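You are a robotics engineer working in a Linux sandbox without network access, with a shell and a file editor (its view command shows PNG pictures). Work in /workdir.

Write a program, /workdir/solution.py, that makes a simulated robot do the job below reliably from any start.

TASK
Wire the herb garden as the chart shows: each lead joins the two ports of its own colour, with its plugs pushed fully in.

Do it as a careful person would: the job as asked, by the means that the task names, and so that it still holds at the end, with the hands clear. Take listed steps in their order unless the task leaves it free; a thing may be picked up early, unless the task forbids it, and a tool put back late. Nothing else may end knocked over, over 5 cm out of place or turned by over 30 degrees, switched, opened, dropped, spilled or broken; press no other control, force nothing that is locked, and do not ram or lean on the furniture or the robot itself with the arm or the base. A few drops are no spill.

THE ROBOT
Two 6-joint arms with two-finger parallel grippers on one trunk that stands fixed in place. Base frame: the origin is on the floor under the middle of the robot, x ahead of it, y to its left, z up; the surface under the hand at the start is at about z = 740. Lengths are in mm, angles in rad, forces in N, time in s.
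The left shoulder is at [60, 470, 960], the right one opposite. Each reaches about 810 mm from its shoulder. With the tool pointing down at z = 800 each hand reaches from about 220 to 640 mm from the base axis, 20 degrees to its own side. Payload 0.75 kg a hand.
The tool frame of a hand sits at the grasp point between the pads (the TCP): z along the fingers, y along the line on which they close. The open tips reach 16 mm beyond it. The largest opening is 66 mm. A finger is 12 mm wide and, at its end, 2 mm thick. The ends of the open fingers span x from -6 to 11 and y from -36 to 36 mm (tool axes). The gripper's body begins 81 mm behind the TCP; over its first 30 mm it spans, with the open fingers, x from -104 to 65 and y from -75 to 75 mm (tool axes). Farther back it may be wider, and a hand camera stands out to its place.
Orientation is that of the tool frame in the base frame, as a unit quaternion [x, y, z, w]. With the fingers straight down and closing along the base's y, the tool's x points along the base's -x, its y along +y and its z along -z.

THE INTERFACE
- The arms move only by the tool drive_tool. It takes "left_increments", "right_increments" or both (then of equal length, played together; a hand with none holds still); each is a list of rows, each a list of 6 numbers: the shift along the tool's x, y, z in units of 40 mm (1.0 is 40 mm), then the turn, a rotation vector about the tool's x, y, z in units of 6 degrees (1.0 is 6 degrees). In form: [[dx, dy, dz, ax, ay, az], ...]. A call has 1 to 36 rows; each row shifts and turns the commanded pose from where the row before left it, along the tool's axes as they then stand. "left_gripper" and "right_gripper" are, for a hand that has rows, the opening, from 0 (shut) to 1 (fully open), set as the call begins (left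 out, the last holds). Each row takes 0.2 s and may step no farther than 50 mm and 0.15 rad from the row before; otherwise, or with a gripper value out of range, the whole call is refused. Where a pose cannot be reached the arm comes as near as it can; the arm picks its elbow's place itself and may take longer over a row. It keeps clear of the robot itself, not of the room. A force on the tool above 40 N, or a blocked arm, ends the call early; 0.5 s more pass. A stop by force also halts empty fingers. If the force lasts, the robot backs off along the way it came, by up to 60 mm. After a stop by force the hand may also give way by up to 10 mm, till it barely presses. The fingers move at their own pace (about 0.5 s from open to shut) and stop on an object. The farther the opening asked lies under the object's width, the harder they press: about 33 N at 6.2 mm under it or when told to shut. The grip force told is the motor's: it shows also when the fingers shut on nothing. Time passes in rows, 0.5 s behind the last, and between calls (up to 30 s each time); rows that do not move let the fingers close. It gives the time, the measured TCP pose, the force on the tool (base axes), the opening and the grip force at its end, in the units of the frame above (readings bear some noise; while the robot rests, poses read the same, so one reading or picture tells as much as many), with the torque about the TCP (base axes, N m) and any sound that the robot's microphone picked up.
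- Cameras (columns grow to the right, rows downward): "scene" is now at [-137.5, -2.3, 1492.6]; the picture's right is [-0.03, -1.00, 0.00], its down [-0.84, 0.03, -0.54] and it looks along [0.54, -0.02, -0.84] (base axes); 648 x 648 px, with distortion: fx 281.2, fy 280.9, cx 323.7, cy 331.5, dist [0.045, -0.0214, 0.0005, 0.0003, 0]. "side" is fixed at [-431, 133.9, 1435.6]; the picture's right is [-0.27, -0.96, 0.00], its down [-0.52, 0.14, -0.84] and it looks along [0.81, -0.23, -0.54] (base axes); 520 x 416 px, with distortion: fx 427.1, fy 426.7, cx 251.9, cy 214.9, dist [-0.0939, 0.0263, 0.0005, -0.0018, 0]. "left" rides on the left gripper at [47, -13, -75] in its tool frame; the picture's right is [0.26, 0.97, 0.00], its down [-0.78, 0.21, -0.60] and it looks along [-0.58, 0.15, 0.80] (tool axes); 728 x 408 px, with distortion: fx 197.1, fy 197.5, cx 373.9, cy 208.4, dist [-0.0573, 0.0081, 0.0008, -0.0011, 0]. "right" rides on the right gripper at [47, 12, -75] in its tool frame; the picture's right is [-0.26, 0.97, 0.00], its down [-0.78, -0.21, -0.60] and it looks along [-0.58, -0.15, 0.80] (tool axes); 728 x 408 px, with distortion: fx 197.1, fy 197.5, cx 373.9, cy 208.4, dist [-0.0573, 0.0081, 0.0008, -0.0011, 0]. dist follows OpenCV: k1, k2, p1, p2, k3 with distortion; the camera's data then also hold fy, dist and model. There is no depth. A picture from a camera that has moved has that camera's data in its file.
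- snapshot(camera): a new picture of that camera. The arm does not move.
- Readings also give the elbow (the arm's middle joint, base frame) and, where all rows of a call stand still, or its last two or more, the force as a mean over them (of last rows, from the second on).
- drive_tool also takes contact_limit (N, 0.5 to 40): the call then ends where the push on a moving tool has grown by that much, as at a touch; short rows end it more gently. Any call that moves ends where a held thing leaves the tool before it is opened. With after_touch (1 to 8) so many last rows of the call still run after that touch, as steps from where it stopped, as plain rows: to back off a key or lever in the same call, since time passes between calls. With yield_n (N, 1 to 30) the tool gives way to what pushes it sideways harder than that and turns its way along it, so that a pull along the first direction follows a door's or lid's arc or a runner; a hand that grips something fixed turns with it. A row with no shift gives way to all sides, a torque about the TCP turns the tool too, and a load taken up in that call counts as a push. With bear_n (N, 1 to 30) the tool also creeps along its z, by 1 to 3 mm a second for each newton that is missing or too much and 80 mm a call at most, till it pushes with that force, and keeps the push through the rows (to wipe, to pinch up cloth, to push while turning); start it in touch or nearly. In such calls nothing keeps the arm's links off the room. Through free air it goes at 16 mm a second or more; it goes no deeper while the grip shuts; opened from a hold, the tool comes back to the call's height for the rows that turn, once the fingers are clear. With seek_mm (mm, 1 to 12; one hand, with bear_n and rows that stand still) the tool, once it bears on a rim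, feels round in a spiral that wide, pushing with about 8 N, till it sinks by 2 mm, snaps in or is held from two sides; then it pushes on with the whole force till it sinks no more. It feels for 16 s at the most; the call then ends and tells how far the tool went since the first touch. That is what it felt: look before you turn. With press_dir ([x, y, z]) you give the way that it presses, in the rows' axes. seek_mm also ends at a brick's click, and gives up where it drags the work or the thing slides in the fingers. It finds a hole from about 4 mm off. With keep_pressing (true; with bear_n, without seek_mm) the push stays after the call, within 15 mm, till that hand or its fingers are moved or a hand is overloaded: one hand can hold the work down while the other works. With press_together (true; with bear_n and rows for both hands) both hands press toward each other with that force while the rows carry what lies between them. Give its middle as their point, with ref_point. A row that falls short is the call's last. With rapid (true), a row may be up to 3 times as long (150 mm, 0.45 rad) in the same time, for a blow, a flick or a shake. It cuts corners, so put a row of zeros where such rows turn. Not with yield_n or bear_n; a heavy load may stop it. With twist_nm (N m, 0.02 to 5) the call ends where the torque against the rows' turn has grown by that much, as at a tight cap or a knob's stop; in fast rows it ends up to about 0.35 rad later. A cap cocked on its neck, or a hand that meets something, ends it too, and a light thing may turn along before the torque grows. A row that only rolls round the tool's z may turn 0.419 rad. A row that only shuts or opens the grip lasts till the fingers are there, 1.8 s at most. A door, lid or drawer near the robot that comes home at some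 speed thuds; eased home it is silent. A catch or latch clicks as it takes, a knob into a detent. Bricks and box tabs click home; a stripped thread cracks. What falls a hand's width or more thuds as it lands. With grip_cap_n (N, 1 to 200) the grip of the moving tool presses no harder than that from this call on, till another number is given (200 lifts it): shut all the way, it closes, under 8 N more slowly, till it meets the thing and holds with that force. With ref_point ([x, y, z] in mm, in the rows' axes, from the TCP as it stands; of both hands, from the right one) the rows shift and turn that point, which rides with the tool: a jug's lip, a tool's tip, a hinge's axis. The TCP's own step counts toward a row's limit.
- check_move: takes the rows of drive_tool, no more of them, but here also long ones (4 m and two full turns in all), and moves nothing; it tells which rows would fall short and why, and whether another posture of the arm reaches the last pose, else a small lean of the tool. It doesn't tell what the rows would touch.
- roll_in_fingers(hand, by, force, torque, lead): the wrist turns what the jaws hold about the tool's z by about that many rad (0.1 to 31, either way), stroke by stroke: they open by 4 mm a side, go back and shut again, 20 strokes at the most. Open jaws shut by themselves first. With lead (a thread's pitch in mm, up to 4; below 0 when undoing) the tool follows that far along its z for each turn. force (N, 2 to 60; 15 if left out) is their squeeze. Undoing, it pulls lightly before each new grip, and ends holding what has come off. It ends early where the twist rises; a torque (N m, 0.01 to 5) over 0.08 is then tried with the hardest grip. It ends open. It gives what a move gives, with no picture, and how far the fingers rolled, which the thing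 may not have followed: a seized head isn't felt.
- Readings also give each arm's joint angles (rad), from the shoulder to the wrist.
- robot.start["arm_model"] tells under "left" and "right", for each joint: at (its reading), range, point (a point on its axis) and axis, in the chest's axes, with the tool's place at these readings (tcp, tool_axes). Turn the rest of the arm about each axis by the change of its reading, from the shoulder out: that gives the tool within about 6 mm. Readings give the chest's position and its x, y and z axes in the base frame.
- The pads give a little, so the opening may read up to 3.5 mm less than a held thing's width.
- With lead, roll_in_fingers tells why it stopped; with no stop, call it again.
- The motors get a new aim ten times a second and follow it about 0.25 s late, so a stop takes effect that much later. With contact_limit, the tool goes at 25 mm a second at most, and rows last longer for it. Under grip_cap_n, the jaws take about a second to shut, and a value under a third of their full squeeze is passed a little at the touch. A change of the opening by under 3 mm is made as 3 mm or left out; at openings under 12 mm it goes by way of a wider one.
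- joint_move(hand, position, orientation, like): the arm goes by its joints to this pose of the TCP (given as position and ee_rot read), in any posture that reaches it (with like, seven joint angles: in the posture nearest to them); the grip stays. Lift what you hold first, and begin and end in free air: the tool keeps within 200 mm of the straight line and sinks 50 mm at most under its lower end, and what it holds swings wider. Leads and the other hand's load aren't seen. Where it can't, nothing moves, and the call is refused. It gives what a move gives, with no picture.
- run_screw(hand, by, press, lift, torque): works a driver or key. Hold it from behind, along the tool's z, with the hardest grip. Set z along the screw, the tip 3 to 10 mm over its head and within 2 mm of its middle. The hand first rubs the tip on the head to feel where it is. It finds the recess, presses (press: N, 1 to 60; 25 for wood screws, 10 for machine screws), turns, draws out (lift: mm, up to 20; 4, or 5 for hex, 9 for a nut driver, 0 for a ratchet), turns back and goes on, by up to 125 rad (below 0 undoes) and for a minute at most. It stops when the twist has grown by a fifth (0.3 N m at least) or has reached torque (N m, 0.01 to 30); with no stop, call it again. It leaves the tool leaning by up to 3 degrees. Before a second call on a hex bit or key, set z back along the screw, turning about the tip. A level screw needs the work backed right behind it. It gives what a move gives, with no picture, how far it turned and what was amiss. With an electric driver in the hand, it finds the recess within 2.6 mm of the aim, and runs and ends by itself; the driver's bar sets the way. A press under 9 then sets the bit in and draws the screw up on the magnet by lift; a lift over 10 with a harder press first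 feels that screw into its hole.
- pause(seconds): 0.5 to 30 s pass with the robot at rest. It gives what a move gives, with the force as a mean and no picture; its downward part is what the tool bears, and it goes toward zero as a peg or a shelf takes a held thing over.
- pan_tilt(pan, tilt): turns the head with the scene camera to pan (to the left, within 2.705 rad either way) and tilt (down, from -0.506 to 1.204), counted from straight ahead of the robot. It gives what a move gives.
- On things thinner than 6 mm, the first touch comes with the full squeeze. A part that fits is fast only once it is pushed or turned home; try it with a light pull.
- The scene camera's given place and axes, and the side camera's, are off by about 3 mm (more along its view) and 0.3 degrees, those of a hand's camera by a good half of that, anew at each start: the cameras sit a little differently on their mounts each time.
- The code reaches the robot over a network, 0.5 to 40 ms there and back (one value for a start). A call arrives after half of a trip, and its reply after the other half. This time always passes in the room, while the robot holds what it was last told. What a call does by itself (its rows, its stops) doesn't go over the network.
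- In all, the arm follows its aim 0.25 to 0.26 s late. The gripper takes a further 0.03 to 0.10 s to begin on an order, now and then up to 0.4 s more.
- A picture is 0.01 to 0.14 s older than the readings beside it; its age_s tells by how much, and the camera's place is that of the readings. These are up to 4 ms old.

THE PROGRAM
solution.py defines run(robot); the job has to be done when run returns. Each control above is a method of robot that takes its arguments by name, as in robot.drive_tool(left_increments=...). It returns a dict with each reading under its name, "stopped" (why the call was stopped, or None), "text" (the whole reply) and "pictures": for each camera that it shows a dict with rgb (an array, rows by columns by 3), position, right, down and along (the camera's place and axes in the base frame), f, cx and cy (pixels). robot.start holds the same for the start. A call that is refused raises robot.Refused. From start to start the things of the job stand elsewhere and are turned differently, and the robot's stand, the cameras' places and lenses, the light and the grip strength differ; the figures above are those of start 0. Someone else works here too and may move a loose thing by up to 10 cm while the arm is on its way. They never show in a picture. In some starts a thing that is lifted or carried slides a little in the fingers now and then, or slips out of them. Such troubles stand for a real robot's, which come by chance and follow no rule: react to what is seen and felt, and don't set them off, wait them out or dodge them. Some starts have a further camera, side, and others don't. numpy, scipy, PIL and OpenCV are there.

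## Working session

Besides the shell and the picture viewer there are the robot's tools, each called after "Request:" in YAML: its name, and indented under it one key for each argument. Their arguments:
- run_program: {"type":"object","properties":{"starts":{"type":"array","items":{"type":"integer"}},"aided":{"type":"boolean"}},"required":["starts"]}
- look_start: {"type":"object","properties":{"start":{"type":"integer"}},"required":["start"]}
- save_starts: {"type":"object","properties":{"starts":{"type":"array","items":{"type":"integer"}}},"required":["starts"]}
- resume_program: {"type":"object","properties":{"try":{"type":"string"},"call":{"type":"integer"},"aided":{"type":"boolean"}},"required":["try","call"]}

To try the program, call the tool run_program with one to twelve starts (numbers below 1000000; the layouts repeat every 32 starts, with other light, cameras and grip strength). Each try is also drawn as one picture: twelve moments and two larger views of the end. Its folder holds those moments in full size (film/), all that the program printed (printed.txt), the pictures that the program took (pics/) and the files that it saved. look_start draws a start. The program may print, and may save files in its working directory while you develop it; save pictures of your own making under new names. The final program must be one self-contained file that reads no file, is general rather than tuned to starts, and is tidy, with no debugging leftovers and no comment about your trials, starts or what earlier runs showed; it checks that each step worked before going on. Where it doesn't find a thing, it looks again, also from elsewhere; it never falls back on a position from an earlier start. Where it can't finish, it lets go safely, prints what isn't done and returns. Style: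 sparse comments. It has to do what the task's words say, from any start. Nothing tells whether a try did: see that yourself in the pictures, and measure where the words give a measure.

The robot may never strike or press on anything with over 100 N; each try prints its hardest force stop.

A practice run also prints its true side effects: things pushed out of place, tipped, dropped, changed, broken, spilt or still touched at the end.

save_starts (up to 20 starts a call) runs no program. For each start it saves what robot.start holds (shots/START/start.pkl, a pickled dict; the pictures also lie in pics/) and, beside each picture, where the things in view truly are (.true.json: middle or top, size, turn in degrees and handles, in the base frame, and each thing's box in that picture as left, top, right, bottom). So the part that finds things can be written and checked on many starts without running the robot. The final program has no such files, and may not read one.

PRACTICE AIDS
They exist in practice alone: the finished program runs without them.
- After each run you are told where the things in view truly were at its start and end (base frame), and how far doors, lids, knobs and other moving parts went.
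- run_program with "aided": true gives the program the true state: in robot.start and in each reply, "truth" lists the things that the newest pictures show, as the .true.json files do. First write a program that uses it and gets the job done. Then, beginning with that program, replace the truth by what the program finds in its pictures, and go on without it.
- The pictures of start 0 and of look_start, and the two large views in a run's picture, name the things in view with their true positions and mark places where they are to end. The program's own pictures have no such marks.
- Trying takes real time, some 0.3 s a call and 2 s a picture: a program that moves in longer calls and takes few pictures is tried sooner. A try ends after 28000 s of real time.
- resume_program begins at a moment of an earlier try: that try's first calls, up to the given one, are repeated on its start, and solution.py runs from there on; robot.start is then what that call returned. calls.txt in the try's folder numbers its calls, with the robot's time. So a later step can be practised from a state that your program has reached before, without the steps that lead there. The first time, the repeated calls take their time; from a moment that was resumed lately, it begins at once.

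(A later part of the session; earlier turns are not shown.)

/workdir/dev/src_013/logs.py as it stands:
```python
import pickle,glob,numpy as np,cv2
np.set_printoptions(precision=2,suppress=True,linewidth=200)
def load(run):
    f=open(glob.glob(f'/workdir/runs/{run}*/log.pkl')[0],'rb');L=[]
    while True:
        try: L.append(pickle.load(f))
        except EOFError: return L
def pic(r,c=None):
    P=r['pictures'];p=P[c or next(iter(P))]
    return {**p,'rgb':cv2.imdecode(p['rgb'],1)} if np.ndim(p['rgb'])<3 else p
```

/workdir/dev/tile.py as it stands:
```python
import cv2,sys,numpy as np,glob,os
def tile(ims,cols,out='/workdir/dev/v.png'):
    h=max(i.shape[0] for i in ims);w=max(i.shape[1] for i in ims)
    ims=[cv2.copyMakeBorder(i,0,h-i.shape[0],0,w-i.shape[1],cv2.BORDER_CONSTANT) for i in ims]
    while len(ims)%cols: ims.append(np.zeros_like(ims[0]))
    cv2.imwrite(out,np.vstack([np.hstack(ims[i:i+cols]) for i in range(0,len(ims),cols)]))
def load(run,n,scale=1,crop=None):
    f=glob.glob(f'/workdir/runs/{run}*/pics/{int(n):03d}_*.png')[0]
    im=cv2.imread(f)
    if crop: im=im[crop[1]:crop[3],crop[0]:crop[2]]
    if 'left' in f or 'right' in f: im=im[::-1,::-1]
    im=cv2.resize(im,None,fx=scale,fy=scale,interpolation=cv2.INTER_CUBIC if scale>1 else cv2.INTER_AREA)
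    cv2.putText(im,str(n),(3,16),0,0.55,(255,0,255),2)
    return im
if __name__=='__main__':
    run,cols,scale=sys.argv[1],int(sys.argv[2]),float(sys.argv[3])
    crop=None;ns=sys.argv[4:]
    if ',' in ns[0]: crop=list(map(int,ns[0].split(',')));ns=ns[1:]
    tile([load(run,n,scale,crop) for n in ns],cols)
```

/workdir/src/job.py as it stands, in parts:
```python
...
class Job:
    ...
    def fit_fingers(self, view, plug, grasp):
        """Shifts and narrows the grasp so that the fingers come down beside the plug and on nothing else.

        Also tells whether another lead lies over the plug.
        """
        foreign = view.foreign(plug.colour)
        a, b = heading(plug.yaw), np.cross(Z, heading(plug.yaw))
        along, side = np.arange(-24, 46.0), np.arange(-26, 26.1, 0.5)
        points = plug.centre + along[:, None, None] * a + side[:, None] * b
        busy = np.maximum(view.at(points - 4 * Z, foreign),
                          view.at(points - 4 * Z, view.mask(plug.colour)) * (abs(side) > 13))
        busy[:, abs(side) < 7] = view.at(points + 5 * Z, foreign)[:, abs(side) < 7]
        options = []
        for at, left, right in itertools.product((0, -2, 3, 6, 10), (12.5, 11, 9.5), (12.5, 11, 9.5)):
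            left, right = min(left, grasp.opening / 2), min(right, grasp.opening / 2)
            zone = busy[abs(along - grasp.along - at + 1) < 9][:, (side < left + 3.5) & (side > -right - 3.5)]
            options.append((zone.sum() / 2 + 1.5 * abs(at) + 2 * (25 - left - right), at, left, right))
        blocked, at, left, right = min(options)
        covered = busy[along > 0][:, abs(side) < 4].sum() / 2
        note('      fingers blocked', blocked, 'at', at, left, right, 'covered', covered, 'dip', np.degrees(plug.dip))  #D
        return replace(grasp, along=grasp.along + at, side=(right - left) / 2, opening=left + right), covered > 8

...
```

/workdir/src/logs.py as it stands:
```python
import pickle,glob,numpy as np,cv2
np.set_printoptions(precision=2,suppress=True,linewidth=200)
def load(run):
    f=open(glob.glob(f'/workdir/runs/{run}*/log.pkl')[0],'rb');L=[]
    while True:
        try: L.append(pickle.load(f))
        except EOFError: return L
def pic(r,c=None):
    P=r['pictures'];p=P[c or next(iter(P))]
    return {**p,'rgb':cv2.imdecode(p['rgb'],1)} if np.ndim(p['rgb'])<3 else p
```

```bash
cd /workdir; sed -n 290,540p src/job.py
```

```text
        arm.line(arm.p + Z * 40, R, 10)

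    def put_down_here(self, arm):
        self.put_down(arm, np.array([self.planner.face - CLEAR_OF_FACE, arm.p[1], TABLE_Z + FINGER_END]), arm.R)

    def lay(self, plug, grasp, port, partner):
        """Puts the held plug down where there is room for the next grasp."""
        avoid = [p for c, p, _ in self.failures if c == plug.colour]
        spot = self.fresh = self.planner.free_spot(self.scene, plug, grasp, port, partner, avoid)
        if spot:
            self.put_down(grasp.arm, *replace(grasp, roll=0.0).pose(spot.centre, spot.yaw))
        else:
            self.put_down_here(grasp.arm)

    # ---- plugging

    def enter(self, port, held):
        """Finds the port with the held plug's pin and pushes the plug in. False if it wouldn't go in."""
        arm, roll, trim = port.entry.arm, port.entry.roll, np.zeros(3)
        mouth, tries = self.mouths[arm, port], 0

        def advance(x, offset, step):
            """Moves the tip to x before the mouth; gives how far it ends from there."""
            p, R = held.pose(mouth + [x, *offset], roll)
            arm.line(p + trim, R, step, learn=False)
            error = arm.p + arm.R @ held.tip - mouth - [x, *offset]
            note('      aim', x, error, trim, arm.force, self.robot.near(port.colour, arm))  #D
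            return error

        for attempt in range(len(MISSES) + 3):
            _, held = self.sight_held(arm, port.colour, held, 0.5 if attempt else 1)
            self.grip_offset[arm] = held.centre * Y
            if not (holding(arm) and 0.25 < held.pitch < 0.85 and tries < len(MISSES)):
                break
            if not attempt:
                self.approach(arm, *held.pose(mouth + [-45, 0, 6], roll))
            trim -= 0.6 * advance(-26, (0, 2), 6) * [0, 1, 1]
            trim -= 0.6 * advance(-12, (0, 0), 4) * [0, 1, 1]
            self.drag = arm.force
            view, held = self.sight_held(arm, port.colour, held, 0.5)
            mouth = self.mouths[arm, port] = self.sight_mouth(view, port, mouth)
            error = advance(-3, MISSES[tries], 2.5) * [0, 1, 1]
            trim -= 0.6 * error
            if norm(error) < 3:
                tries += 1
                if advance(8, MISSES[tries - 1], 2)[0] > -4.5 and self.push_home(port, held):
                    return True
            arm.line(*held.pose(mouth + [-18, 0, 0], roll), 6, learn=False)
            arm.line(*held.pose(mouth + [-48, 0, 6], roll), 12, learn=False)
        return False

    def push_home(self, port, held):
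        """Pushes in short steps, swaying, and harder where the plug doesn't yield, till it goes no farther.

        False if the plug behaves as one that stands on the face beside the port.
        """
        arm, mouth = port.entry.arm, self.mouths[port.entry.arm, port]
        arm.snapped, force, gained, deepest, stalls = False, 6.0, 3.0, 0.0, 0
        gentle = max(np.sqrt(max(33 ** 2 - norm(self.drag[1:]) ** 2, 0)) + self.drag[0], 5)
        for stroke in range(30):
            before = arm.p + arm.R @ held.tip - mouth
            arm.push(mouth + before * [0, 1, 1], orient(0, held.pitch, port.entry.roll),
                     np.clip(gained, 1, 3), force, gentle, SWAY)
            tip = arm.p + arm.R @ held.tip - mouth
            depth, gained = tip[0], tip[0] - before[0]
            note('      push F', force, gentle, 'd', depth, 'g', gained, tip[1:], arm.force, arm.snapped, self.robot.near(port.colour, arm))  #D
            if arm.snapped:
                stalls += 4 if gained < 0.6 else 1.5
            elif not holding(arm) or norm(tip[1:]) > 12 or gained > 8.5 or depth > 43 or (stroke and depth < 9.5):
                arm.relax()
                return False
            elif depth > deepest + 0.5:
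                deepest, stalls = depth, 0
            else:
                stalls += force >= 30
            if stalls >= 4:
                break
            force = min(force + 3 * (gained < 2), 33)
        arm.relax()
        port.snapped |= arm.snapped
        note('      relaxed', arm.force, self.robot.near(port.colour, arm))  #D
        return True

    def let_go(self, entry):
        arm = entry.arm
        arm.grip(22)
        arm.line(arm.p + turn(X * entry.roll) @ [-4, 0, 34], arm.R, 8, learn=False)

    def inspect(self, port):
        """Looks how far the plug is in, from above it. Gives the gap between body and face, or None."""
        arm, gap = port.entry.arm, None
        for shift in ((0, 0, 0), (-12, 4, 4), (10, -4, 8)):
            arm.line(arm.p + shift, arm.R, 8, learn=False, opening=42)
            view = self.look_from(arm)
            mouth = find_arch(view, port.colour, self.mouths[arm, port])
            gap = None if mouth is None else fit_seated(view, port.colour, mouth)
            if gap is not None:
                break
        port.filled = port.snapped or gap is not None
        port.home = port.snapped if gap is None else gap < (3.0 if port.snapped else 1.5)
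        note('   RESULT', port.colour, gap, port.home, self.robot.near(port.colour, arm), 't', self.robot.time)  #D
        return gap

    def take_again(self, port, gap):
        """Grips a plug that stands out of its port by gap. Gives how it is held, or None."""
        arm, roll, mouth = port.entry.arm, port.entry.roll, self.mouths[port.entry.arm, port]
        held = usual_hold(port.entry.tilt, GRIP_AT - 2)
        held.centre += self.grip_offset[arm]
        tip, up = mouth + X * (PIN_LENGTH - gap), turn(X * roll) @ Z
        p, R = held.pose(tip, roll)
        arm.line(p + 24 * up - 6 * X, R, 6, opening=24)
        arm.line(p + 12 * up - 3 * X, R, 4)
        arm.line(p, R, 4, learn=False)
        arm.grip(0)
        note('      again', arm.opening, arm.p - p)  #D
        axis = arm.R.T @ X
        return Held(arm.R.T @ (tip - TIP * X - arm.p), np.arctan2(axis[2], -axis[0])) if holding(arm) else None

    def secure(self, port):
        """Checks a plug in its port, and pushes it again while it stands out."""
        for pushes_left in (2, 1, 0):
            gap = self.inspect(port)
            if gap is None or port.home or not pushes_left:
                return
            held = self.take_again(port, gap)
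            if held:
                self.push_home(port, held)
            self.let_go(port.entry)

    def revisit(self, port):
        note('VISIT', port.colour, port.place, port.filled)  #D
        port.visits += 1
        entry = port.entry
        p, R = usual_hold(entry.tilt).pose(self.mouths[entry.arm, port] + X * PIN_LENGTH, entry.roll)
        self.approach(entry.arm, p + turn(X * entry.roll) @ [-4, 0, 34], R, opening=42)
        self.secure(port)
        self.park(entry.arm)

    def plug_in(self, plug, partner, port, grasp, entry):
        arm = entry.arm
        if not self.sight_port(port, entry):
            self.fail(plug, 'waiting')
            self.park(arm)
            return self.find_again(port)
        held = self.pick(plug, grasp)
        if held:
            port.entry, port.snapped = entry, False
            if self.enter(port, held):
                self.let_go(entry)
                self.secure(port)
            else:
                self.fail(plug, 'no entry')
                if holding(arm):
                    self.lay(plug, grasp, port, partner)
        self.park(arm)

    def move(self, plug, partner, port, grasp):
        if self.pick(plug, grasp):
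            self.lay(plug, grasp, port, partner)
        self.park(grasp.arm)

    # ---- deciding

    def deal_with(self, plugs):
        """Plugs in or moves the most pressing of these plugs. False if none can be taken.

        Plugs near the devices come first, before others are plugged in over them; of a lead's
        two ends, the one that draws the other along.
        """
        face, options = self.planner.face, []
        near = [p for p in plugs if face - p.centre[0] < NEAR_FACE]
        for plug in plugs:
            partner = next((p for p in plugs if p.colour == plug.colour and p is not plug), None)
            ports = sorted(self.free_ports(plug.colour), key=lambda p: p.place[1])
            if partner:
                port = ports[int(plug.centre[1] > partner.centre[1])]
            else:
                port = ports[int(len(ports) > 1 and np.sin(plug.yaw) > 0)]
            setbacks = self.failed_at(plug.colour, plug.centre, 'unseen', 'missed', 'cramped', 'waiting', 'no entry')
            cost = face - plug.centre[0] - 100 * same(plug, self.fresh, 40) + 150 * setbacks
            way = self.planner.direct(plug, port)
            if way and not self.failed_at(plug.colour, plug.centre, 'cramped', 'missed') % 2:
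                blocked = any(p is not plug and abs(p.centre[1] - port.place[1]) < 75 for p in near)
                pushed = slack(plug, port.place, partner) if partner else 0
                options.append((cost + 300 * blocked + 0.6 * pushed, plug, partner, port, way))
            options.append((cost + (160 if plug in near else 500), plug, partner, port, None))
        self.fresh = None
        for _, plug, partner, port, way in sorted(options, key=lambda option: option[0]):
            if way:
                note('PLUG', plug, way[1].arm.name, np.degrees([way[1].tilt, way[1].roll, way[2].roll]), port.place, way[0], 't', self.robot.time)  #D
                self.plug_in(plug, partner, port, *way[1:])
                return True
            grasp = self.planner.any_grasp(plug)
            if grasp:
                note('MOVE', plug, grasp.arm.name, np.degrees([grasp.tilt, grasp.roll, grasp.flip]), 't', self.robot.time)  #D
                self.move(plug, partner, port, grasp)
                return True
        return False

    def step(self):
        """Does the next thing that is needed. False if nothing is left that can be done."""
        self.scene = self.look('scene')
        for port in self.ports:
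            if port.entry and port.visits < 3 and self.in_doubt(port):
                self.revisit(port)
                return True
        if all(port.filled for port in self.ports):
            return False
        if self.deal_with(self.survey_plugs([self.scene])):
            return True
        self.searches += 1
        note('SEARCH')  #D
        return self.searches <= 4 and self.deal_with(self.survey_plugs(self.look_over_table()))

    def stand_down(self):
        for arm in self.arms:
            arm.resync()
            if holding(arm):
                self.put_down_here(arm)
            self.park(arm)

    def run(self):
        for arm in self.arms:
            self.park(arm)
        self.survey_ports()
        if not self.ports:
            print('Not done: the ports were not found.')
            return
        for _ in range(MAX_ROUNDS):
            if self.robot.time > LIMIT: break  #D
            try:
                if not self.step():
                    break
            except (self.robot.Refused, ValueError) as trouble:
                import traceback; note('TROUBLE', traceback.format_exc())  #D
                print('A step was broken off:', trouble)
                self.stand_down()
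        for port in self.ports:
            if not port.home:
                print('Not done: the %s port at y = %.0f has no plug pushed home.' % (port.colour, port.place[1]))


def run(robot):
    robot = Rec(robot)  #D
    Job(robot).run()
```

```bash
cd /workdir; cat src/env.py src/v.py src/n.sh src/d11.py src/d10.py; ls; ls runs/019_start5 | head -20; ls shots | head -80 | tr '\n' ' '
```

```text
import sys
sys.path.insert(0,'/workdir/src')
from logs import *
VERB=[False]
def note(*a):
    if VERB[0]: print(*a)
for _f in ('head.py','vis.py','arm.py','plan.py'):
    try: exec(open('/workdir/src/'+_f).read())
    except FileNotFoundError: pass
# usage: v.py RUN cols scale [x0,y0,x1,y1] callnums...
import sys;sys.path.append('/workdir/dev')
from logs import *
from tile import tile
run,cols,scale=sys.argv[1],int(sys.argv[2]),float(sys.argv[3]);ns=sys.argv[4:];crop=None
if ',' in ns[0]: crop=list(map(int,ns[0].split(',')));ns=ns[1:]
L=load(run);ims=[]
for n in ns:
    name,k,r=L[int(n)];im=np.ascontiguousarray(pic(r)['rgb'][...,::-1])
    if k.get('camera') in('left','right'): im=im[::-1,::-1]
    if crop: im=im[crop[1]:crop[3],crop[0]:crop[2]]
    im=cv2.resize(np.ascontiguousarray(im),None,fx=scale,fy=scale,interpolation=cv2.INTER_CUBIC if scale>1 else cv2.INTER_AREA)
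    cv2.putText(im,str(n),(3,16),0,0.55,(255,0,255),2);ims.append(im)
tile(ims,cols)
#!/bin/bash
# usage: n.sh RUN [grep pattern]
sed -e 's/array//g; s/np.float64//g; s/stopped in row \([0-9]*\) ([a-z]* hand): the force on the tool passed its limit at \([0-9]*\) N.*/FSTOP\1/; s/Plug(colour=//; s/\(\.[0-9][0-9]\)[0-9]*/\1/g; s/[()]//g; s/  */ /g; s/\[ /[/g' /workdir/runs/$1*/notes.txt | grep -E "${2:-.}" | cut -c1-${W:-170}
from env import *
D=pickle.load(open('/workdir/dev/lying.pkl','rb'))
class Both(View):
    pass
res={}
for d in D:
    P={**d['pic'],'rgb':cv2.imdecode(d['pic']['rgb'],1)}
    if d['truth'] is None or norm(d['truth']['centre']-d['c0'])>45: continue
    a=View(P,d['wood']).turned(d['skew'],d['p']);b=View(P,d['wood']).turned(d['skew'],d['p']);b.balance(d['face'])
    c=View(P,(a.wood+b.wood)/2).turned(d['skew'],d['p'])
    g=np.arange(-18,18.1,1.5)
    for name,v in zip('abc',(a,b,c)):
        f=find_lying(v,v.mask(d['col']),d['c0'][0]+g,d['c0'][1]+g,d['c0'][2],d['yaw0'],0.3)
        fit=fit_lying(v,d['col'],f[0][1],f[0][2]) if f else None
        res.setdefault((name,d['col']),[]).append((f[0][0] if f else 0,fit[2] if fit else 0,abs(b.wood-a.wood)))
for k in sorted(res,key=lambda k:k[::-1]):
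    E=np.array(res[k]);print(k,len(E),'score',np.percentile(E[:,0],[0,5,50]),'share',np.percentile(E[:,1],[0,2,5,16,50]),(E[:,1]<0.33).sum(),E[:,2].max().round(2))
from d3 import *
import env
for cp,pp,sp in ((0.012,0.3,[8,2,6,10]),(0.012,0.6,[8,2,4,2]),(0.012,0.6,[4,1.5,2,1.5]),(0.02,1.0,[4,1.5,1.5,1])):
    env.CP,env.PP,env.SP=cp,pp,sp
    out={}
    rng=np.random.default_rng(0)
    for n,d in enumerate(D):
        if d['k']>1 or not d['fit'] or d['pitch']<10: continue
        if d['k']==0: ref=np.array(d['fit'][:3])
        f=fit_held(d['view'],d['col'],ref*[1,0.5,1]+rng.normal(size=3)*[2,0.5,1.5],np.radians(d['pitch']+rng.normal()*3));d['view'].masks={}
        out[n]=f
    print(cp,pp,sp,'none',sum(f is None for f in out.values()))
    for k in (0,1):
        print('  ',k,np.percentile([np.degrees(f[1])-D[n]['pitch'] for n,f in out.items() if f and D[n]['k']==k],[0,2,5,16,50,84,95,98,100]).round(1))
    tip=lambda f:f[0]+TIP*held_axis(f[1])
    E=np.array([(tip(out[n+1])-tip(f))@turn(Y*np.radians(D[n]['pitch'])) for n,f in out.items() if f and D[n]['k']==0 and out.get(n+1) and D[n+1]['k']==1 and abs(D[n+1]['pitch']-D[n]['pitch'])<2])
    print('   tip k1-k0',len(E),*np.percentile(E,[0,5,16,50,84,95,100],axis=0).T.round(1))
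__pycache__
dev
pics
runs
shots
solution.py
src
start0
calls.txt
film
film.png
log.pkl
notes.txt
pics
printed.txt
solution.py
0 1 10 100 101 102 103 104 105 106 107 108 109 11 110 111 112 113 114 115 116 117 118 119 12 13 14 15 16 17 18 19 2 20 21 22 23 24 25 26 27 28 29 3 30 31 4 5 6 7 8 9 
```

```bash
cd /workdir; for s in 3 4 5 6; do echo == $s; W=130 src/n.sh 019_start$s 'PLUG|MOVE|FAIL|RESULT|VISIT|SEARCH|TROUBLE' | head -40; done
```

```text
== 3
PLUG 'red', centre=[397.5, 257. , 747. ], yaw=1.73, dip=0.0 left [30. 0. 0.] [558. 250. 782.] 0.00 t 7.60
 RESULT red 2.61 True [551, 250, 782, 92, 90] t 84.90
PLUG 'red', centre=[503. , -255.5, 747. ], yaw=5.05, dip=0.0 right [37. 0. 18.] [558. -58. 782.] 1.46 t 91.60
 RESULT red 0.79 True [551, -58, 782, 89, 90] t 155.00
PLUG 'green', centre=[423. , -121.5, 747. ], yaw=4.71, dip=0.0 right [25. 0. 0.] [558. -290. 782.] 1.43 t 163.00
 RESULT green 1.02 True [551, -290, 782, 92, 90] t 224.30
PLUG 'green', centre=[434.5, 24.5, 747. ], yaw=1.38, dip=0.0 right [30. 0. 0.] [558. -184. 782.] 0.00 t 231.00
 RESULT green 7.29 False [544, -184, 782, 86, 90] t 312.60
 RESULT green 0.31 True [551, -184, 782, 95, 91] t 332.20
PLUG 'blue', centre=[489., 66., 747.], yaw=0.88, dip=0.0 right [37. 0. 12.] [558. -98. 782.] 1.01 t 339.40
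 RESULT blue -0.00 True [551, -100, 782, 85, 90] t 407.10
PLUG 'blue', centre=[411. , -471.5, 747. ], yaw=4.71, dip=0.0 right [30. 0. -12.] [558. -380. 782.] 0.00 t 415.00
 RESULT blue 1.31 True [551, -380, 782, 128, 91] t 474.00
PLUG 'orange', centre=[337.5, -360.5, 747. ], yaw=4.79, dip=0.0 right [30. 0. 18.] [558. -478. 782.] 0.00 t 480.50
 RESULT orange -0.34 True [551, -480, 782, 90, 90] t 552.90
PLUG 'orange', centre=[334.5, 31.5, 747. ], yaw=1.49, dip=0.0 right [30. 0. 6.] [558. -140. 782.] 0.00 t 559.50
 RESULT orange 0.46 True [551, -142, 782, 90, 90] t 633.90
PLUG 'yellow', centre=[419., -394., 747.], yaw=4.55, dip=0.0 right [37. 0. 18.] [558. -16. 782.] 0.00 t 640.90
 RESULT yellow 0.90 True [551, -16, 782, 89, 90] t 702.50
MOVE 'yellow', centre=[429., 16., 747.], yaw=1.65, dip=0.0 right [15. 0. 0.] t 710.40
MOVE 'yellow', centre=[375. , 65.5, 747. ], yaw=2.01, dip=0.0 left [15. 0. 0.] t 748.00
PLUG 'yellow', centre=[419., 94., 747.], yaw=1.75, dip=0.0 left [25. -15. -12.] [558. 116. 782.] 10.09 t 791.00
 RESULT yellow 0.84 True [551, 115, 782, 90, 90] t 860.30
== 4
PLUG 'yellow', centre=[407. , 137.5, 747. ], yaw=1.49, dip=0.0 left [30. 0. 0.] [510. 170. 782.] 0.00 t 12.40
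 RESULT yellow 1.76 True [501, 165, 782, 90, 90] t 81.30
PLUG 'yellow', centre=[382.5, -161. , 747. ], yaw=4.97, dip=0.0 left [37. 8. -18.] [510. 36. 782.] 4.94 t 88.60
 FAIL yellow no entry
VISIT yellow [510. 36. 782.] False
 RESULT yellow 7.75 False [493, 34, 782, 92, 91] t 167.70
 RESULT yellow 1.21 True [501, 34, 782, 89, 89] t 191.70
PLUG 'red', centre=[373. , 314.5, 747. ], yaw=1.75, dip=0.0 left [30. 0. 6.] [510. 304. 782.] 0.00 t 200.10
 RESULT red 2.20 True [501, 300, 782, 90, 90] t 263.30
PLUG 'red', centre=[449. , -203.5, 747. ], yaw=4.97, dip=0.0 right [37. 0. 18.] [510. -4. 782.] 1.25 t 270.40
 RESULT red 0.85 True [501, -8, 782, 89, 90] t 348.40
PLUG 'green', centre=[363. , -179.5, 747. ], yaw=4.79, dip=0.0 right [30. 0. 0.] [510. -236. 782.] 0.00 t 356.10
 RESULT green 1.68 True [501, -240, 782, 88, 90] t 425.50
PLUG 'orange', centre=[359. , -373.5, 747. ], yaw=4.71, dip=0.0 right [30. 0. -12.] [510. -428. 782.] 0.00 t 432.80
 FAIL orange unseen
PLUG 'blue', centre=[321. , -423.5, 747. ], yaw=4.71, dip=0.0 right [30. 0. -6.] [510. -326. 782.] 0.00 t 457.90
 RESULT blue -0.27 True [501, -330, 782, 83, 91] t 519.90
PLUG 'green', centre=[355., 75., 747.], yaw=1.83, dip=0.0 right [30. 0. 0.] [510. -130. 782.] 0.00 t 527.20
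 FAIL green turned
PLUG 'green', centre=[353.5, 76.5, 747. ], yaw=1.34, dip=0.0 right [30. 0. 0.] [510. -130. 782.] 0.00 t 549.60
 RESULT green 2.12 False [498, -134, 782, 89, 90] t 640.50
 RESULT green 0.10 True [501, -134, 782, 94, 91] t 658.80
PLUG 'blue', centre=[311. , 125.5, 747. ], yaw=1.49, dip=0.0 right [30. 0. 18.] [510. -48. 782.] 0.00 t 666.20
 RESULT blue 0.83 True [501, -50, 782, 96, 91] t 732.90
PLUG 'orange', centre=[360.5, -374. , 747. ], yaw=4.79, dip=0.0 right [30. 0. -12.] [510. -428. 782.] 0.00 t 741.00
 FAIL orange unseen
PLUG 'orange', centre=[360.5, -373. , 747. ], yaw=4.79, dip=0.0 right [30. 0. -12.] [510. -428. 782.] 0.00 t 759.70
 RESULT orange -0.24 True [501, -430, 782, 88, 90] t 815.20
PLUG 'orange', centre=[333.5, 105.5, 747. ], yaw=1.65, dip=0.0 right [30. 0. 6.] [510. -88. 782.] 0.00 t 822.10
 RESULT orange 0.49 True [501, -92, 782, 3, 91] t 888.60
== 5
PLUG 'red', centre=[449. , 291.5, 747. ], yaw=1.49, dip=0.0 left [30. -8. 6.] [514. 304. 782.] 3.07 t 8.50
 RESULT red 0.04 True [501, 300, 782, 90, 90] t 78.00
PLUG 'yellow', centre=[403., 127., 747.], yaw=1.57, dip=0.0 left [30. 0. 0.] [514. 168. 782.] 0.00 t 85.30
 RESULT yellow 0.88 True [501, 165, 782, 88, 90] t 147.00
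PLUG 'red', centre=[391., -209., 747.], yaw=4.71, dip=0.0 right [37. 0. 18.] [514. -6. 782.] 0.00 t 154.00
 RESULT red 1.05 True [501, -8, 782, 89, 90] t 214.40
PLUG 'green', centre=[367. , -125.5, 747. ], yaw=4.71, dip=0.0 right [30. 0. 0.] [514. -238. 782.] 0.00 t 222.60
 RESULT green 1.46 True [501, -240, 782, 95, 91] t 289.70
PLUG 'green', centre=[338.5, 70. , 747. ], yaw=1.49, dip=0.0 right [30. 0. 0.] [514. -130. 782.] 0.00 t 296.50
 RESULT green 0.51 True [501, -134, 782, 94, 90] t 362.80
MOVE 'blue', centre=[467.5, -421.5, 747. ], yaw=4.71, dip=0.0 right [0. 18. 0.] t 370.30
PLUG 'blue', centre=[376. , -437.5, 747. ], yaw=4.63, dip=0.0 right [30. 0. -6.] [514. -328. 782.] 0.00 t 412.30
 RESULT blue 0.59 True [501, -330, 782, 83, 91] t 482.90
PLUG 'orange', centre=[356.5, -393.5, 747. ], yaw=4.71, dip=0.0 right [30. 0. -12.] [514. -430. 782.] 0.00 t 489.80
 RESULT orange -0.29 True [501, -430, 782, 104, 91] t 552.90
PLUG 'blue', centre=[303.5, 73. , 747. ], yaw=2.01, dip=0.0 right [30. 0. 18.] [514. -46. 782.] 0.00 t 559.40
 RESULT blue 0.75 True [501, -50, 782, 87, 90] t 638.40
MOVE 'orange', centre=[436.5, -432.5, 747. ], yaw=2.79, dip=0.0 right [0. 0. 0.] t 645.40
 FAIL orange turned
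PLUG 'orange', centre=[436.5, -432.5, 747. ], yaw=0.00, dip=0.0 right [37. -8. 0.] [514. -90. 782.] 4.30 t 663.90
 FAIL orange moved
PLUG 'orange', centre=[436.5, -432.5, 747. ], yaw=0.00, dip=0.0 right [37. -8. 0.] [514. -90. 782.] 4.30 t 683.40
 FAIL orange unseen
PLUG 'orange', centre=[246., -381., 747.], yaw=2.71, dip=0.0 right [25. 0. 12.] [514. -90. 782.] 2.61 t 696.70
 FAIL orange unseen
PLUG 'yellow', centre=[389., -161., 747.], yaw=4.71, dip=0.0 left [37. 15. -18.] [514. 38. 782.] 7.53 t 715.90
 FAIL yellow missed
MOVE 'orange', centre=[472. , -449.5, 747. ], yaw=3.14, dip=0.0 right [-15. 10. 0.] t 755.50
 FAIL orange turned
PLUG 'orange', centre=[472. , -449.5, 747. ], yaw=-0.00, dip=0.0 right [37. -8. 0.] [514. -90. 782.] 4.41 t 773.50
 FAIL orange unseen
MOVE 'yellow', centre=[395. , -160.5, 747. ], yaw=4.71, dip=0.0 right [15. 0. 0.] t 787.70
PLUG 'yellow', centre=[385. , -98.5, 747. ], yaw=4.97, dip=0.0 left [30. 0. -18.] [514. 38. 782.] 0.00 t 835.20
 RESULT yellow 1.01 True [501, 34, 782, 89, 90] t 882.90
PLUG 'orange', centre=[337., 108., 747.], yaw=1.91, dip=0.0 right [30. 0. 6.] [514. -90. 782.] 0.00 t 890.50
 FAIL orange unseen
MOVE 'orange', centre=[344., 72., 747.], yaw=4.89, dip=0.0 left [15. 0. 0.] t 902.60
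 FAIL orange unseen
PLUG 'orange', centre=[337., 108., 747.], yaw=1.91, dip=0.0 right [30. 0. 6.] [514. -90. 782.] 0.00 t 912.50
 FAIL orange unseen
== 6
MOVE 'red', centre=[479.5, 307.5, 747. ], yaw=1.57, dip=0.0 left [0. -26. 0.] t 7.50
MOVE 'red', centre=[478.5, -241.5, 747. ], yaw=4.71, dip=0.0 right [0. 34. 0.] t 58.50
PLUG 'green', centre=[355. , -151.5, 747. ], yaw=4.26, dip=0.0 right [30. -8. 0.] [504. -286. 782.] 3.07 t 118.80
 RESULT green 0.67 True [501, -290, 782, 86, 91] t 185.10
PLUG 'green', centre=[415. , 31.5, 747. ], yaw=0.94, dip=0.0 right [30. 0. 0.] [504. -182. 782.] 0.00 t 192.40
 RESULT green 8.68 False [492, -184, 782, 90, 90] t 276.40
 RESULT green 0.59 True [501, -184, 782, 90, 91] t 303.40
PLUG 'red', centre=[408.5, 155. , 747. ], yaw=1.22, dip=0.0 left [30. 0. 0.] [504. 252. 782.] 0.00 t 310.80
 RESULT red 0.65 True [501, 250, 782, 90, 90] t 376.00
MOVE 'yellow', centre=[452.5, 18. , 747. ], yaw=1.49, dip=0.0 left [0. -18. 0.] t 383.30
PLUG 'yellow', centre=[364.5, 38. , 747. ], yaw=0.96, dip=0.0 left [25. 0. 0.] [504. 118. 782.] 2.98 t 429.80
 RESULT yellow 2.25 True [501, 115, 782, 92, 90] t 487.60
PLUG 'yellow', centre=[404.5, -221.5, 747. ], yaw=4.97, dip=0.0 right [30. 0. 18.] [504. -14. 782.] 0.00 t 494.40
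 RESULT yellow 1.15 True [501, -16, 782, 89, 90] t 561.20
PLUG 'red', centre=[406. , -161.5, 747. ], yaw=5.05, dip=0.0 right [30. 0. 18.] [504. -54. 782.] 0.00 t 568.70
 FAIL red no entry
VISIT green [504. -182. 782.] True
 RESULT green 0.46 True [501, -184, 782, 89, 90] t 761.70
PLUG 'blue', centre=[363., -422., 747.], yaw=4.79, dip=0.0 right [30. 0. -12.] [504. -376. 782.] 0.00 t 769.00
 RESULT blue 0.66 True [501, -380, 782, 92, 90] t 829.80
PLUG 'blue', centre=[380.5, 123.5, 747. ], yaw=1.41, dip=0.0 right [37. 0. 0.] [504. -98. 782.] 1.21 t 837.10
 RESULT blue None False [495, -100, 782, 91, 90] t 1049.90
VISIT blue [504. -98. 782.] False
 RESULT blue 6.85 False [495, -100, 782, 91, 90] t 1065.50
 RESULT blue 4.05 False [496, -100, 782, 91, 91] t 1114.80
 RESULT blue None False [496, -100, 782, 91, 91] t 1162.40
VISIT blue [504. -98. 782.] False
 RESULT blue 6.21 False [496, -100, 782, 91, 91] t 1179.70
 RESULT blue None False [496, -100, 782, 91, 91] t 1231.10
VISIT blue [504. -98. 782.] False
 RESULT blue None False [496, -100, 782, 91, 91] t 1248.20
MOVE 'red', centre=[458.5, -104.5, 747. ], yaw=3.58, dip=0.0 right [-15. 0. 0.] t 1256.10
MOVE 'orange', centre=[477. , -28.5, 747. ], yaw=1.49, dip=0.0 right [30. -26. 0.] t 1321.00
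 FAIL orange unseen
MOVE 'orange', centre=[476. , -62.5, 747. ], yaw=4.71, dip=0.0 left [15. 34. 0.] t 1334.10
 FAIL orange unseen
MOVE 'orange', centre=[477. , -28.5, 747. ], yaw=1.49, dip=0.0 right [30. -26. 0.] t 1347.10
 FAIL orange unseen
MOVE 'orange', centre=[476. , -62.5, 747. ], yaw=4.71, dip=0.0 left [15. 34. 0.] t 1360.40
 FAIL orange unseen
```

```bash
cd /workdir/src; cat > s1.py <<'E'
import sys;sys.path.append('/workdir/dev')
import cv2,numpy as np
from tile import tile
ims=[]
for s in sys.argv[1:]:
    import glob
    f=sorted(glob.glob(f'/workdir/shots/{s}/pics/*scene.png'))[0]
    im=cv2.imread(f)[255:400,150:530]
    im=cv2.resize(im,None,fx=2,fy=2,interpolation=cv2.INTER_CUBIC);cv2.putText(im,s,(3,16),0,0.55,(255,0,255),2);ims.append(im)
tile(ims,2)
E
python3 s1.py 5 6 8 9 10 11
```

```text
(no output)
```

View /workdir/dev/v.png

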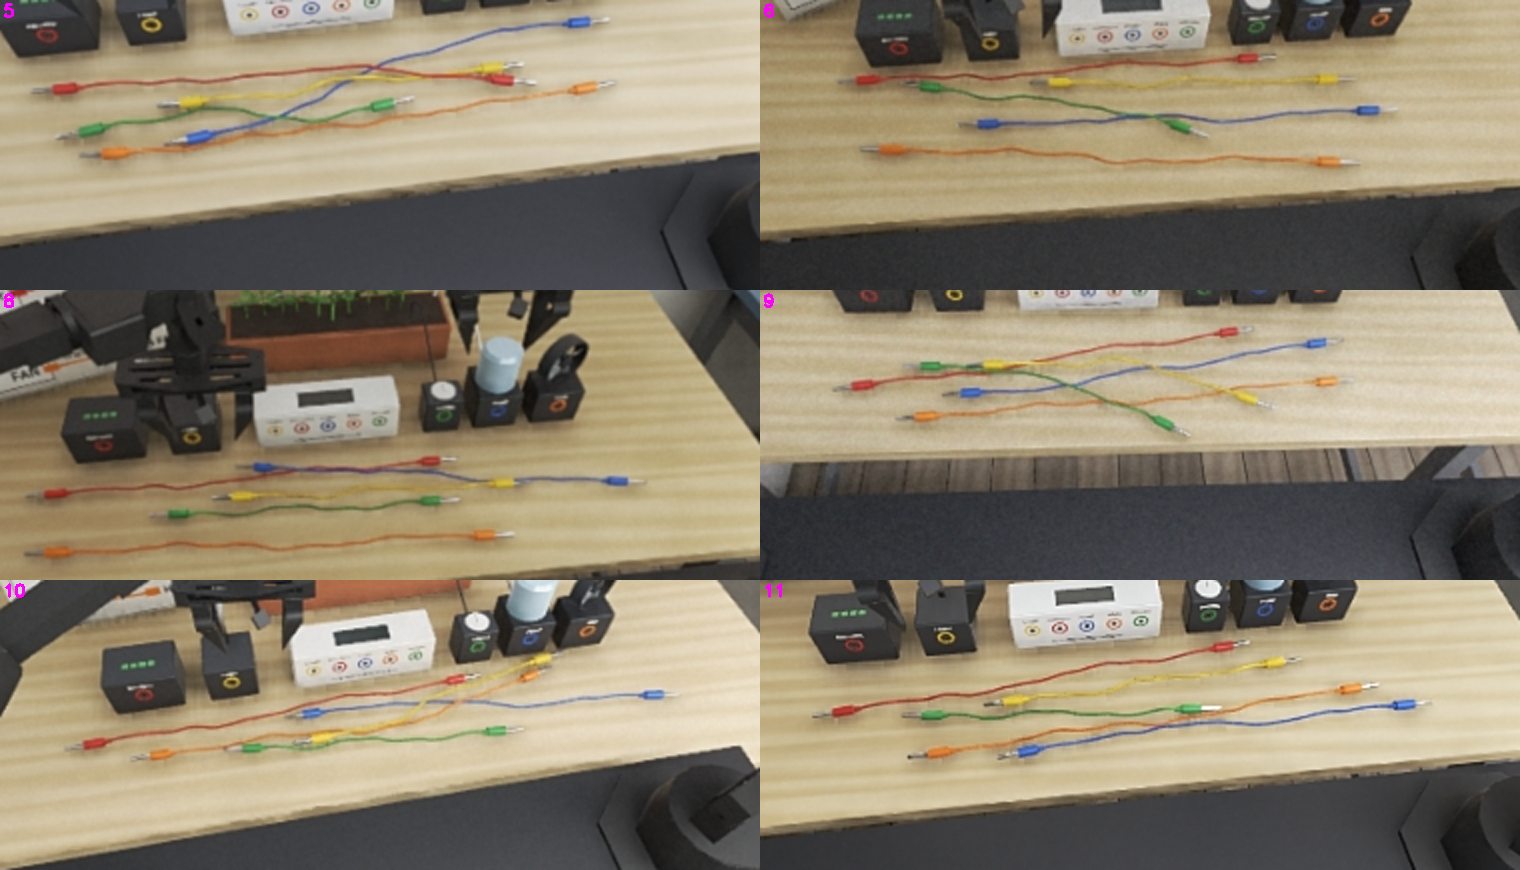

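```bash
cd /workdir/src; ns=$(./n.sh 019_start5 'pic.*scene' | awk '{print $2}' | head -12 | tr '\n' ' '); python3 v.py 019_start5 3 1.5 190,270,530,420 $ns
```

```text
(no output)
```

View /workdir/dev/v.png

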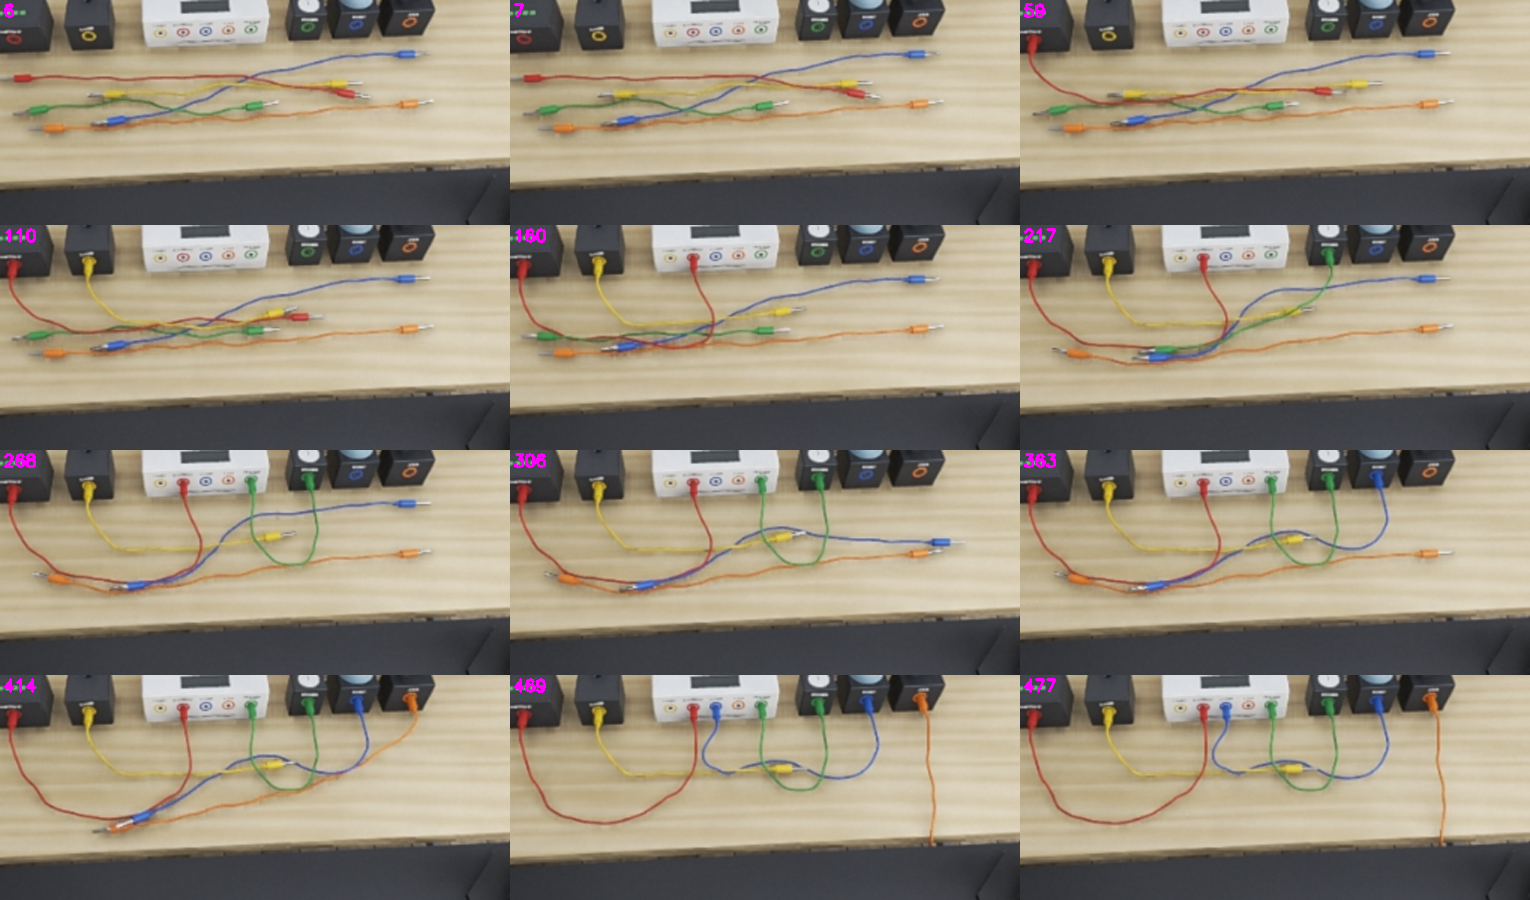

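```bash
cd /workdir/src; for s in 3 4 5 6; do echo == $s; ./n.sh 019_start$s 'fingers blocked|RESULT' | sed 's/fingers blocked/fb/' | cut -c1-70 | tr '\n' '|' | sed 's/| fb/\n fb/g'; echo; done; cat d3.py; cat d8.py
```

```text
== 3
 fb 0.00 at 0 12.50 12.50 covered 0.00 dip -0.05| RESULT red 2.61 True [551, 250, 782, 92, 90] t 84.90
 fb 0.00 at 0 12.50 12.50 covered 0.00 dip 1.83| RESULT red 0.79 True [551, -58, 782, 89, 90] t 155.00
 fb 79.76 at 10 9.50 12.50 covered 0.00 dip 2.86| RESULT green 1.02 True [551, -290, 782, 92, 90] t 224.30
 fb 16.45 at 10 12.50 12.50 covered 0.00 dip -1.16| RESULT green 7.29 False [544, -184, 782, 86, 90] t 312.60| RESULT green 0.31 True [551, -184, 782, 95, 91] t 332.20
 fb 0.00 at 0 12.50 12.50 covered 0.00 dip -2.01| RESULT blue -0.00 True [551, -100, 782, 85, 90] t 407.10
 fb 0.00 at 0 12.50 12.50 covered 0.00 dip -1.02| RESULT blue 1.31 True [551, -380, 782, 128, 91] t 474.00
 fb 0.00 at 0 12.50 12.50 covered 0.00 dip -2.56| RESULT orange -0.34 True [551, -480, 782, 90, 90] t 552.90
 fb 0.00 at 0 12.50 12.50 covered 0.00 dip -1.98| RESULT orange 0.46 True [551, -142, 782, 90, 90] t 633.90
 fb 48.01 at 10 9.50 12.50 covered 0.00 dip 1.78| RESULT yellow 0.90 True [551, -16, 782, 89, 90] t 702.50
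 fb 7.12 at 0 9.50 12.50 covered 0.00 dip 3.75
 fb 16.13 at 0 12.50 12.50 covered 0.00 dip 11.55
 fb 0.00 at 0 12.50 12.50 covered 0.00 dip 8.52| RESULT yellow 0.84 True [551, 115, 782, 90, 90] t 860.30|
== 4
 fb 30.76 at 0 9.50 12.50 covered 0.00 dip 1.78| RESULT yellow 1.76 True [501, 165, 782, 90, 90] t 81.30
 fb 57.88 at 3 12.50 9.50 covered 0.00 dip 1.48| RESULT yellow 7.75 False [493, 34, 782, 92, 91] t 167.70| RESULT yellow 1.21 True [501, 34, 782, 89, 89] t 191.70
 fb 0.00 at 0 12.50 12.50 covered 0.00 dip 7.85| RESULT red 2.20 True [501, 300, 782, 90, 90] t 263.30
 fb 0.00 at 0 12.50 12.50 covered 0.00 dip -2.57| RESULT red 0.85 True [501, -8, 782, 89, 90] t 348.40
 fb 43.67 at -2 12.50 9.50 covered 0.73 dip -2.54| RESULT green 1.68 True [501, -240, 782, 88, 90] t 425.50
 fb 0.00 at 0 12.50 12.50 covered 0.00 dip -0.66| RESULT blue -0.27 True [501, -330, 782, 83, 91] t 519.90
 fb 102.42 at 6 9.50 12.50 covered 0.06 dip 1.86| RESULT green 2.12 False [498, -134, 782, 89, 90] t 640.50| RESULT green 0.10 True [501, -134, 782, 94, 91] t 658.80
 fb 0.00 at 0 12.50 12.50 covered 0.00 dip 0.47| RESULT blue 0.83 True [501, -50, 782, 96, 91] t 732.90
 fb 0.00 at 0 12.50 12.50 covered 0.00 dip 4.11| RESULT orange -0.24 True [501, -430, 782, 88, 90] t 815.20
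 fb 0.00 at 0 12.50 12.50 covered 0.00 dip 1.70| RESULT orange 0.49 True [501, -92, 782, 3, 91] t 888.60|
== 5
 fb 0.00 at 0 12.50 12.50 covered 0.00 dip -1.44| RESULT red 0.04 True [501, 300, 782, 90, 90] t 78.00
 fb 56.43 at 10 9.50 12.50 covered 0.00 dip 5.41| RESULT yellow 0.88 True [501, 165, 782, 88, 90] t 147.00
 fb 0.00 at 0 12.50 12.50 covered 0.00 dip 0.47| RESULT red 1.05 True [501, -8, 782, 89, 90] t 214.40
 fb 0.00 at 0 12.50 12.50 covered 0.00 dip -1.66| RESULT green 1.46 True [501, -240, 782, 95, 91] t 289.70
 fb 62.34 at -2 9.50 12.50 covered 0.00 dip 6.04| RESULT green 0.51 True [501, -134, 782, 94, 90] t 362.80
 fb 0.00 at 0 12.50 12.50 covered 0.00 dip 4.05
 fb 0.00 at 0 12.50 12.50 covered 0.00 dip -1.18| RESULT blue 0.59 True [501, -330, 782, 83, 91] t 482.90
 fb 0.12 at 0 12.50 12.50 covered 0.00 dip -0.15| RESULT orange -0.29 True [501, -430, 782, 104, 91] t 552.90
 fb 81.43 at -2 9.50 12.50 covered 0.38 dip -4.91| RESULT blue 0.75 True [501, -50, 782, 87, 90] t 638.40
 fb 9.95 at 6 12.50 12.50 covered 0.00 dip 1.10
 fb 44.88 at -2 9.50 12.50 covered 6.71 dip 4.74
 fb 56.45 at 10 9.50 12.50 covered 0.00 dip 0.56| RESULT yellow 1.01 True [501, 34, 782, 89, 90] t 882.90|
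== 6
 fb 6.00 at 0 11.00 11.00 covered 0.00 dip 3.19
 fb 6.00 at 0 11.00 11.00 covered 0.00 dip 1.13
 fb 0.00 at 0 12.50 12.50 covered 20.39 dip 0.12| RESULT green 0.67 True [501, -290, 782, 86, 91] t 185.10
 fb 72.64 at 10 9.50 12.50 covered 0.00 dip -1.09| RESULT green 8.68 False [492, -184, 782, 90, 90] t 276.40| RESULT green 0.59 True [501, -184, 782, 90, 91] t 303.40
 fb 0.00 at 0 12.50 12.50 covered 0.00 dip -1.06| RESULT red 0.65 True [501, 250, 782, 90, 90] t 376.00
 fb 0.00 at 0 12.50 12.50 covered 0.00 dip 4.69
 fb 8.06 at 0 12.50 9.50 covered 5.22 dip -1.20| RESULT yellow 2.25 True [501, 115, 782, 92, 90] t 487.60
 fb 0.00 at 0 12.50 12.50 covered 0.00 dip 4.68| RESULT yellow 1.15 True [501, -16, 782, 89, 90] t 561.20
 fb 104.48 at 10 12.50 12.50 covered 83.11 dip 6.62| RESULT green 0.46 True [501, -184, 782, 89, 90] t 761.70
 fb 0.00 at 0 12.50 12.50 covered 0.00 dip -1.03| RESULT blue 0.66 True [501, -380, 782, 92, 90] t 829.80
 fb 40.01 at 0 12.50 12.50 covered 0.00 dip -0.96| RESULT blue None False [495, -100, 782, 91, 90] t 1049.90| RESULT blue 6.85 False [495, -100, 782, 91, 90] t 1065.50| RESULT blue 4.05 False [496, -100, 782, 91, 91] t 1114.80| RESULT blue None False [496, -100, 782, 91, 91] t 1162.40| RESULT blue 6.21 False [496, -100, 782, 91, 91] t 1179.70| RESULT blue None False [496, -100, 782, 91, 91] t 1231.10| RESULT blue None False [496, -100, 782, 91, 91] t 1248.20
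 fb 56.40 at 10 12.50 9.50 covered 0.00 dip 11.92
 fb 24.39 at 10 12.50 9.50 covered 0.00 dip 9.04| RESULT blue 1.12 True [501, -380, 782, 93, 90] t 1516.00
 fb 0.00 at 0 12.50 12.50 covered 0.00 dip -3.04| RESULT red 5.30 False [495, -58, 782, 83, 89] t 1616.00| RESULT red 5.09 False [496, -58, 782, 86, 89] t 1663.00| RESULT red 5.83 False [495, -58, 782, 86, 89] t 1718.60| RESULT red 5.66 False [495, -58, 782, 86, 89] t 1733.90| RESULT red 4.92 False [496, -58, 782, 107, 89] t 1777.10| RESULT red 3.79 False [497, -58, 782, 90, 90] t 1823.90| RESULT red 4.56 False [497, -58, 782, 90, 90] t 1839.20| RESULT red 3.42 False [497, -58, 782, 92, 90] t 1884.60| RESULT red 4.04 False [497, -58, 782, 91, 90] t 1938.10|
from env import *
D=pickle.load(open('/workdir/dev/held.pkl','rb'))
for d in D:
    Rt=d['skew']@d['R'];ps=np.radians(np.arange(-10,90,0.1));z=(held_axis(ps)@Rt.T)[:,2]
    d['pitch']=np.degrees(ps[abs(z-np.sin(np.radians(d['truth']['tilt']-90))).argmin()])
    d['view']=View({**d['pic'],'rgb':cv2.imdecode(d['pic']['rgb'],1)},d['wood']).in_frame(d['p'],d['R'])
if __name__=='__main__':
    for k in (0,1):
        e=np.array([d['fit'][3]-d['pitch'] for d in D if d['k']==k and d['fit']]);print(k,np.percentile(e,[2,5,16,50,84,95,98]))
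    print(np.sort([b['pitch']-a['pitch'] for a,b in zip(D,D[1:]) if a['k']==0 and b['k']==1]).round(1))
    print(np.sort([a['pitch']-a['tilt'] for a in D if a['k']==0]).round())
# dataset of lying pictures
from env import *
import re,sys
D=[]
num=lambda s:list(map(float,re.findall(r'-?\d+\.?\d*',s)))
for f in sorted(glob.glob('/workdir/runs/01[7-9]*/notes.txt')):
    run=f[14:].split('/')[0];L=load(run);T=open(f).read().replace('array','').replace('np.float64','').split('\n')
    skew={'left':np.eye(3),'right':np.eye(3)};wood={};cur=[]
    def pose(n,cam):
        while cam+'_position' not in L[n][2]: n-=1
        q=L[n][2];return np.array(q[cam+'_position']),Rotation.from_quat(q[cam+'_ee_rot']).as_matrix(),q
    for l in T:
        s=l.strip()
        if s.startswith('ports [') : face=float(re.search(r'\[(\d+)\.',s)[1])
        if l.startswith(('PLUG','MOVE')): col=re.search(r"'(\w+)'",l)[1];cur=[];seen=-1
        if s.startswith('pic'):
            n,cam=int(s.split()[1]),s.split()[2]
            if cam!='scene' and cam not in wood: wood[cam]=View(pic(L[n][2])).balance(face)
        if s.startswith('skew'): skew[cam]=turn(np.radians(num(s)))@skew[cam]
        if s.startswith('lying') and seen!=n:
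            seen=n;v=num(s);p,R,q=pose(n,cam)
            tr=sorted([t for t in q['truth'] if t['name']==col+' plug'],key=lambda t:norm(np.array(v[1:4])-t['centre']))
            cur.append(dict(run=run,n=n,k=len(cur),col=col,cam=cam,pic=L[n][2]['pictures'][cam],p=p,skew=skew[cam],wood=wood[cam],face=face,c0=np.array(v[1:4]),yaw0=np.radians(v[4]),fit=v[5:],truth=tr[0] if tr else None));D.append(cur[-1])
        if s.startswith('held (') and cur:
            m=n
            while not(L[m][0]=='drive_tool' and L[m][1].get(cam+'_gripper')==0): m-=1
            p,R,_=pose(m,cam);ref=p+skew[cam]@R@np.array(num(s)[:3])
            for d in cur: d['ref']=ref
            cur=[]
pickle.dump(D,open('/workdir/dev/lying.pkl','wb'));print(len(D))
```

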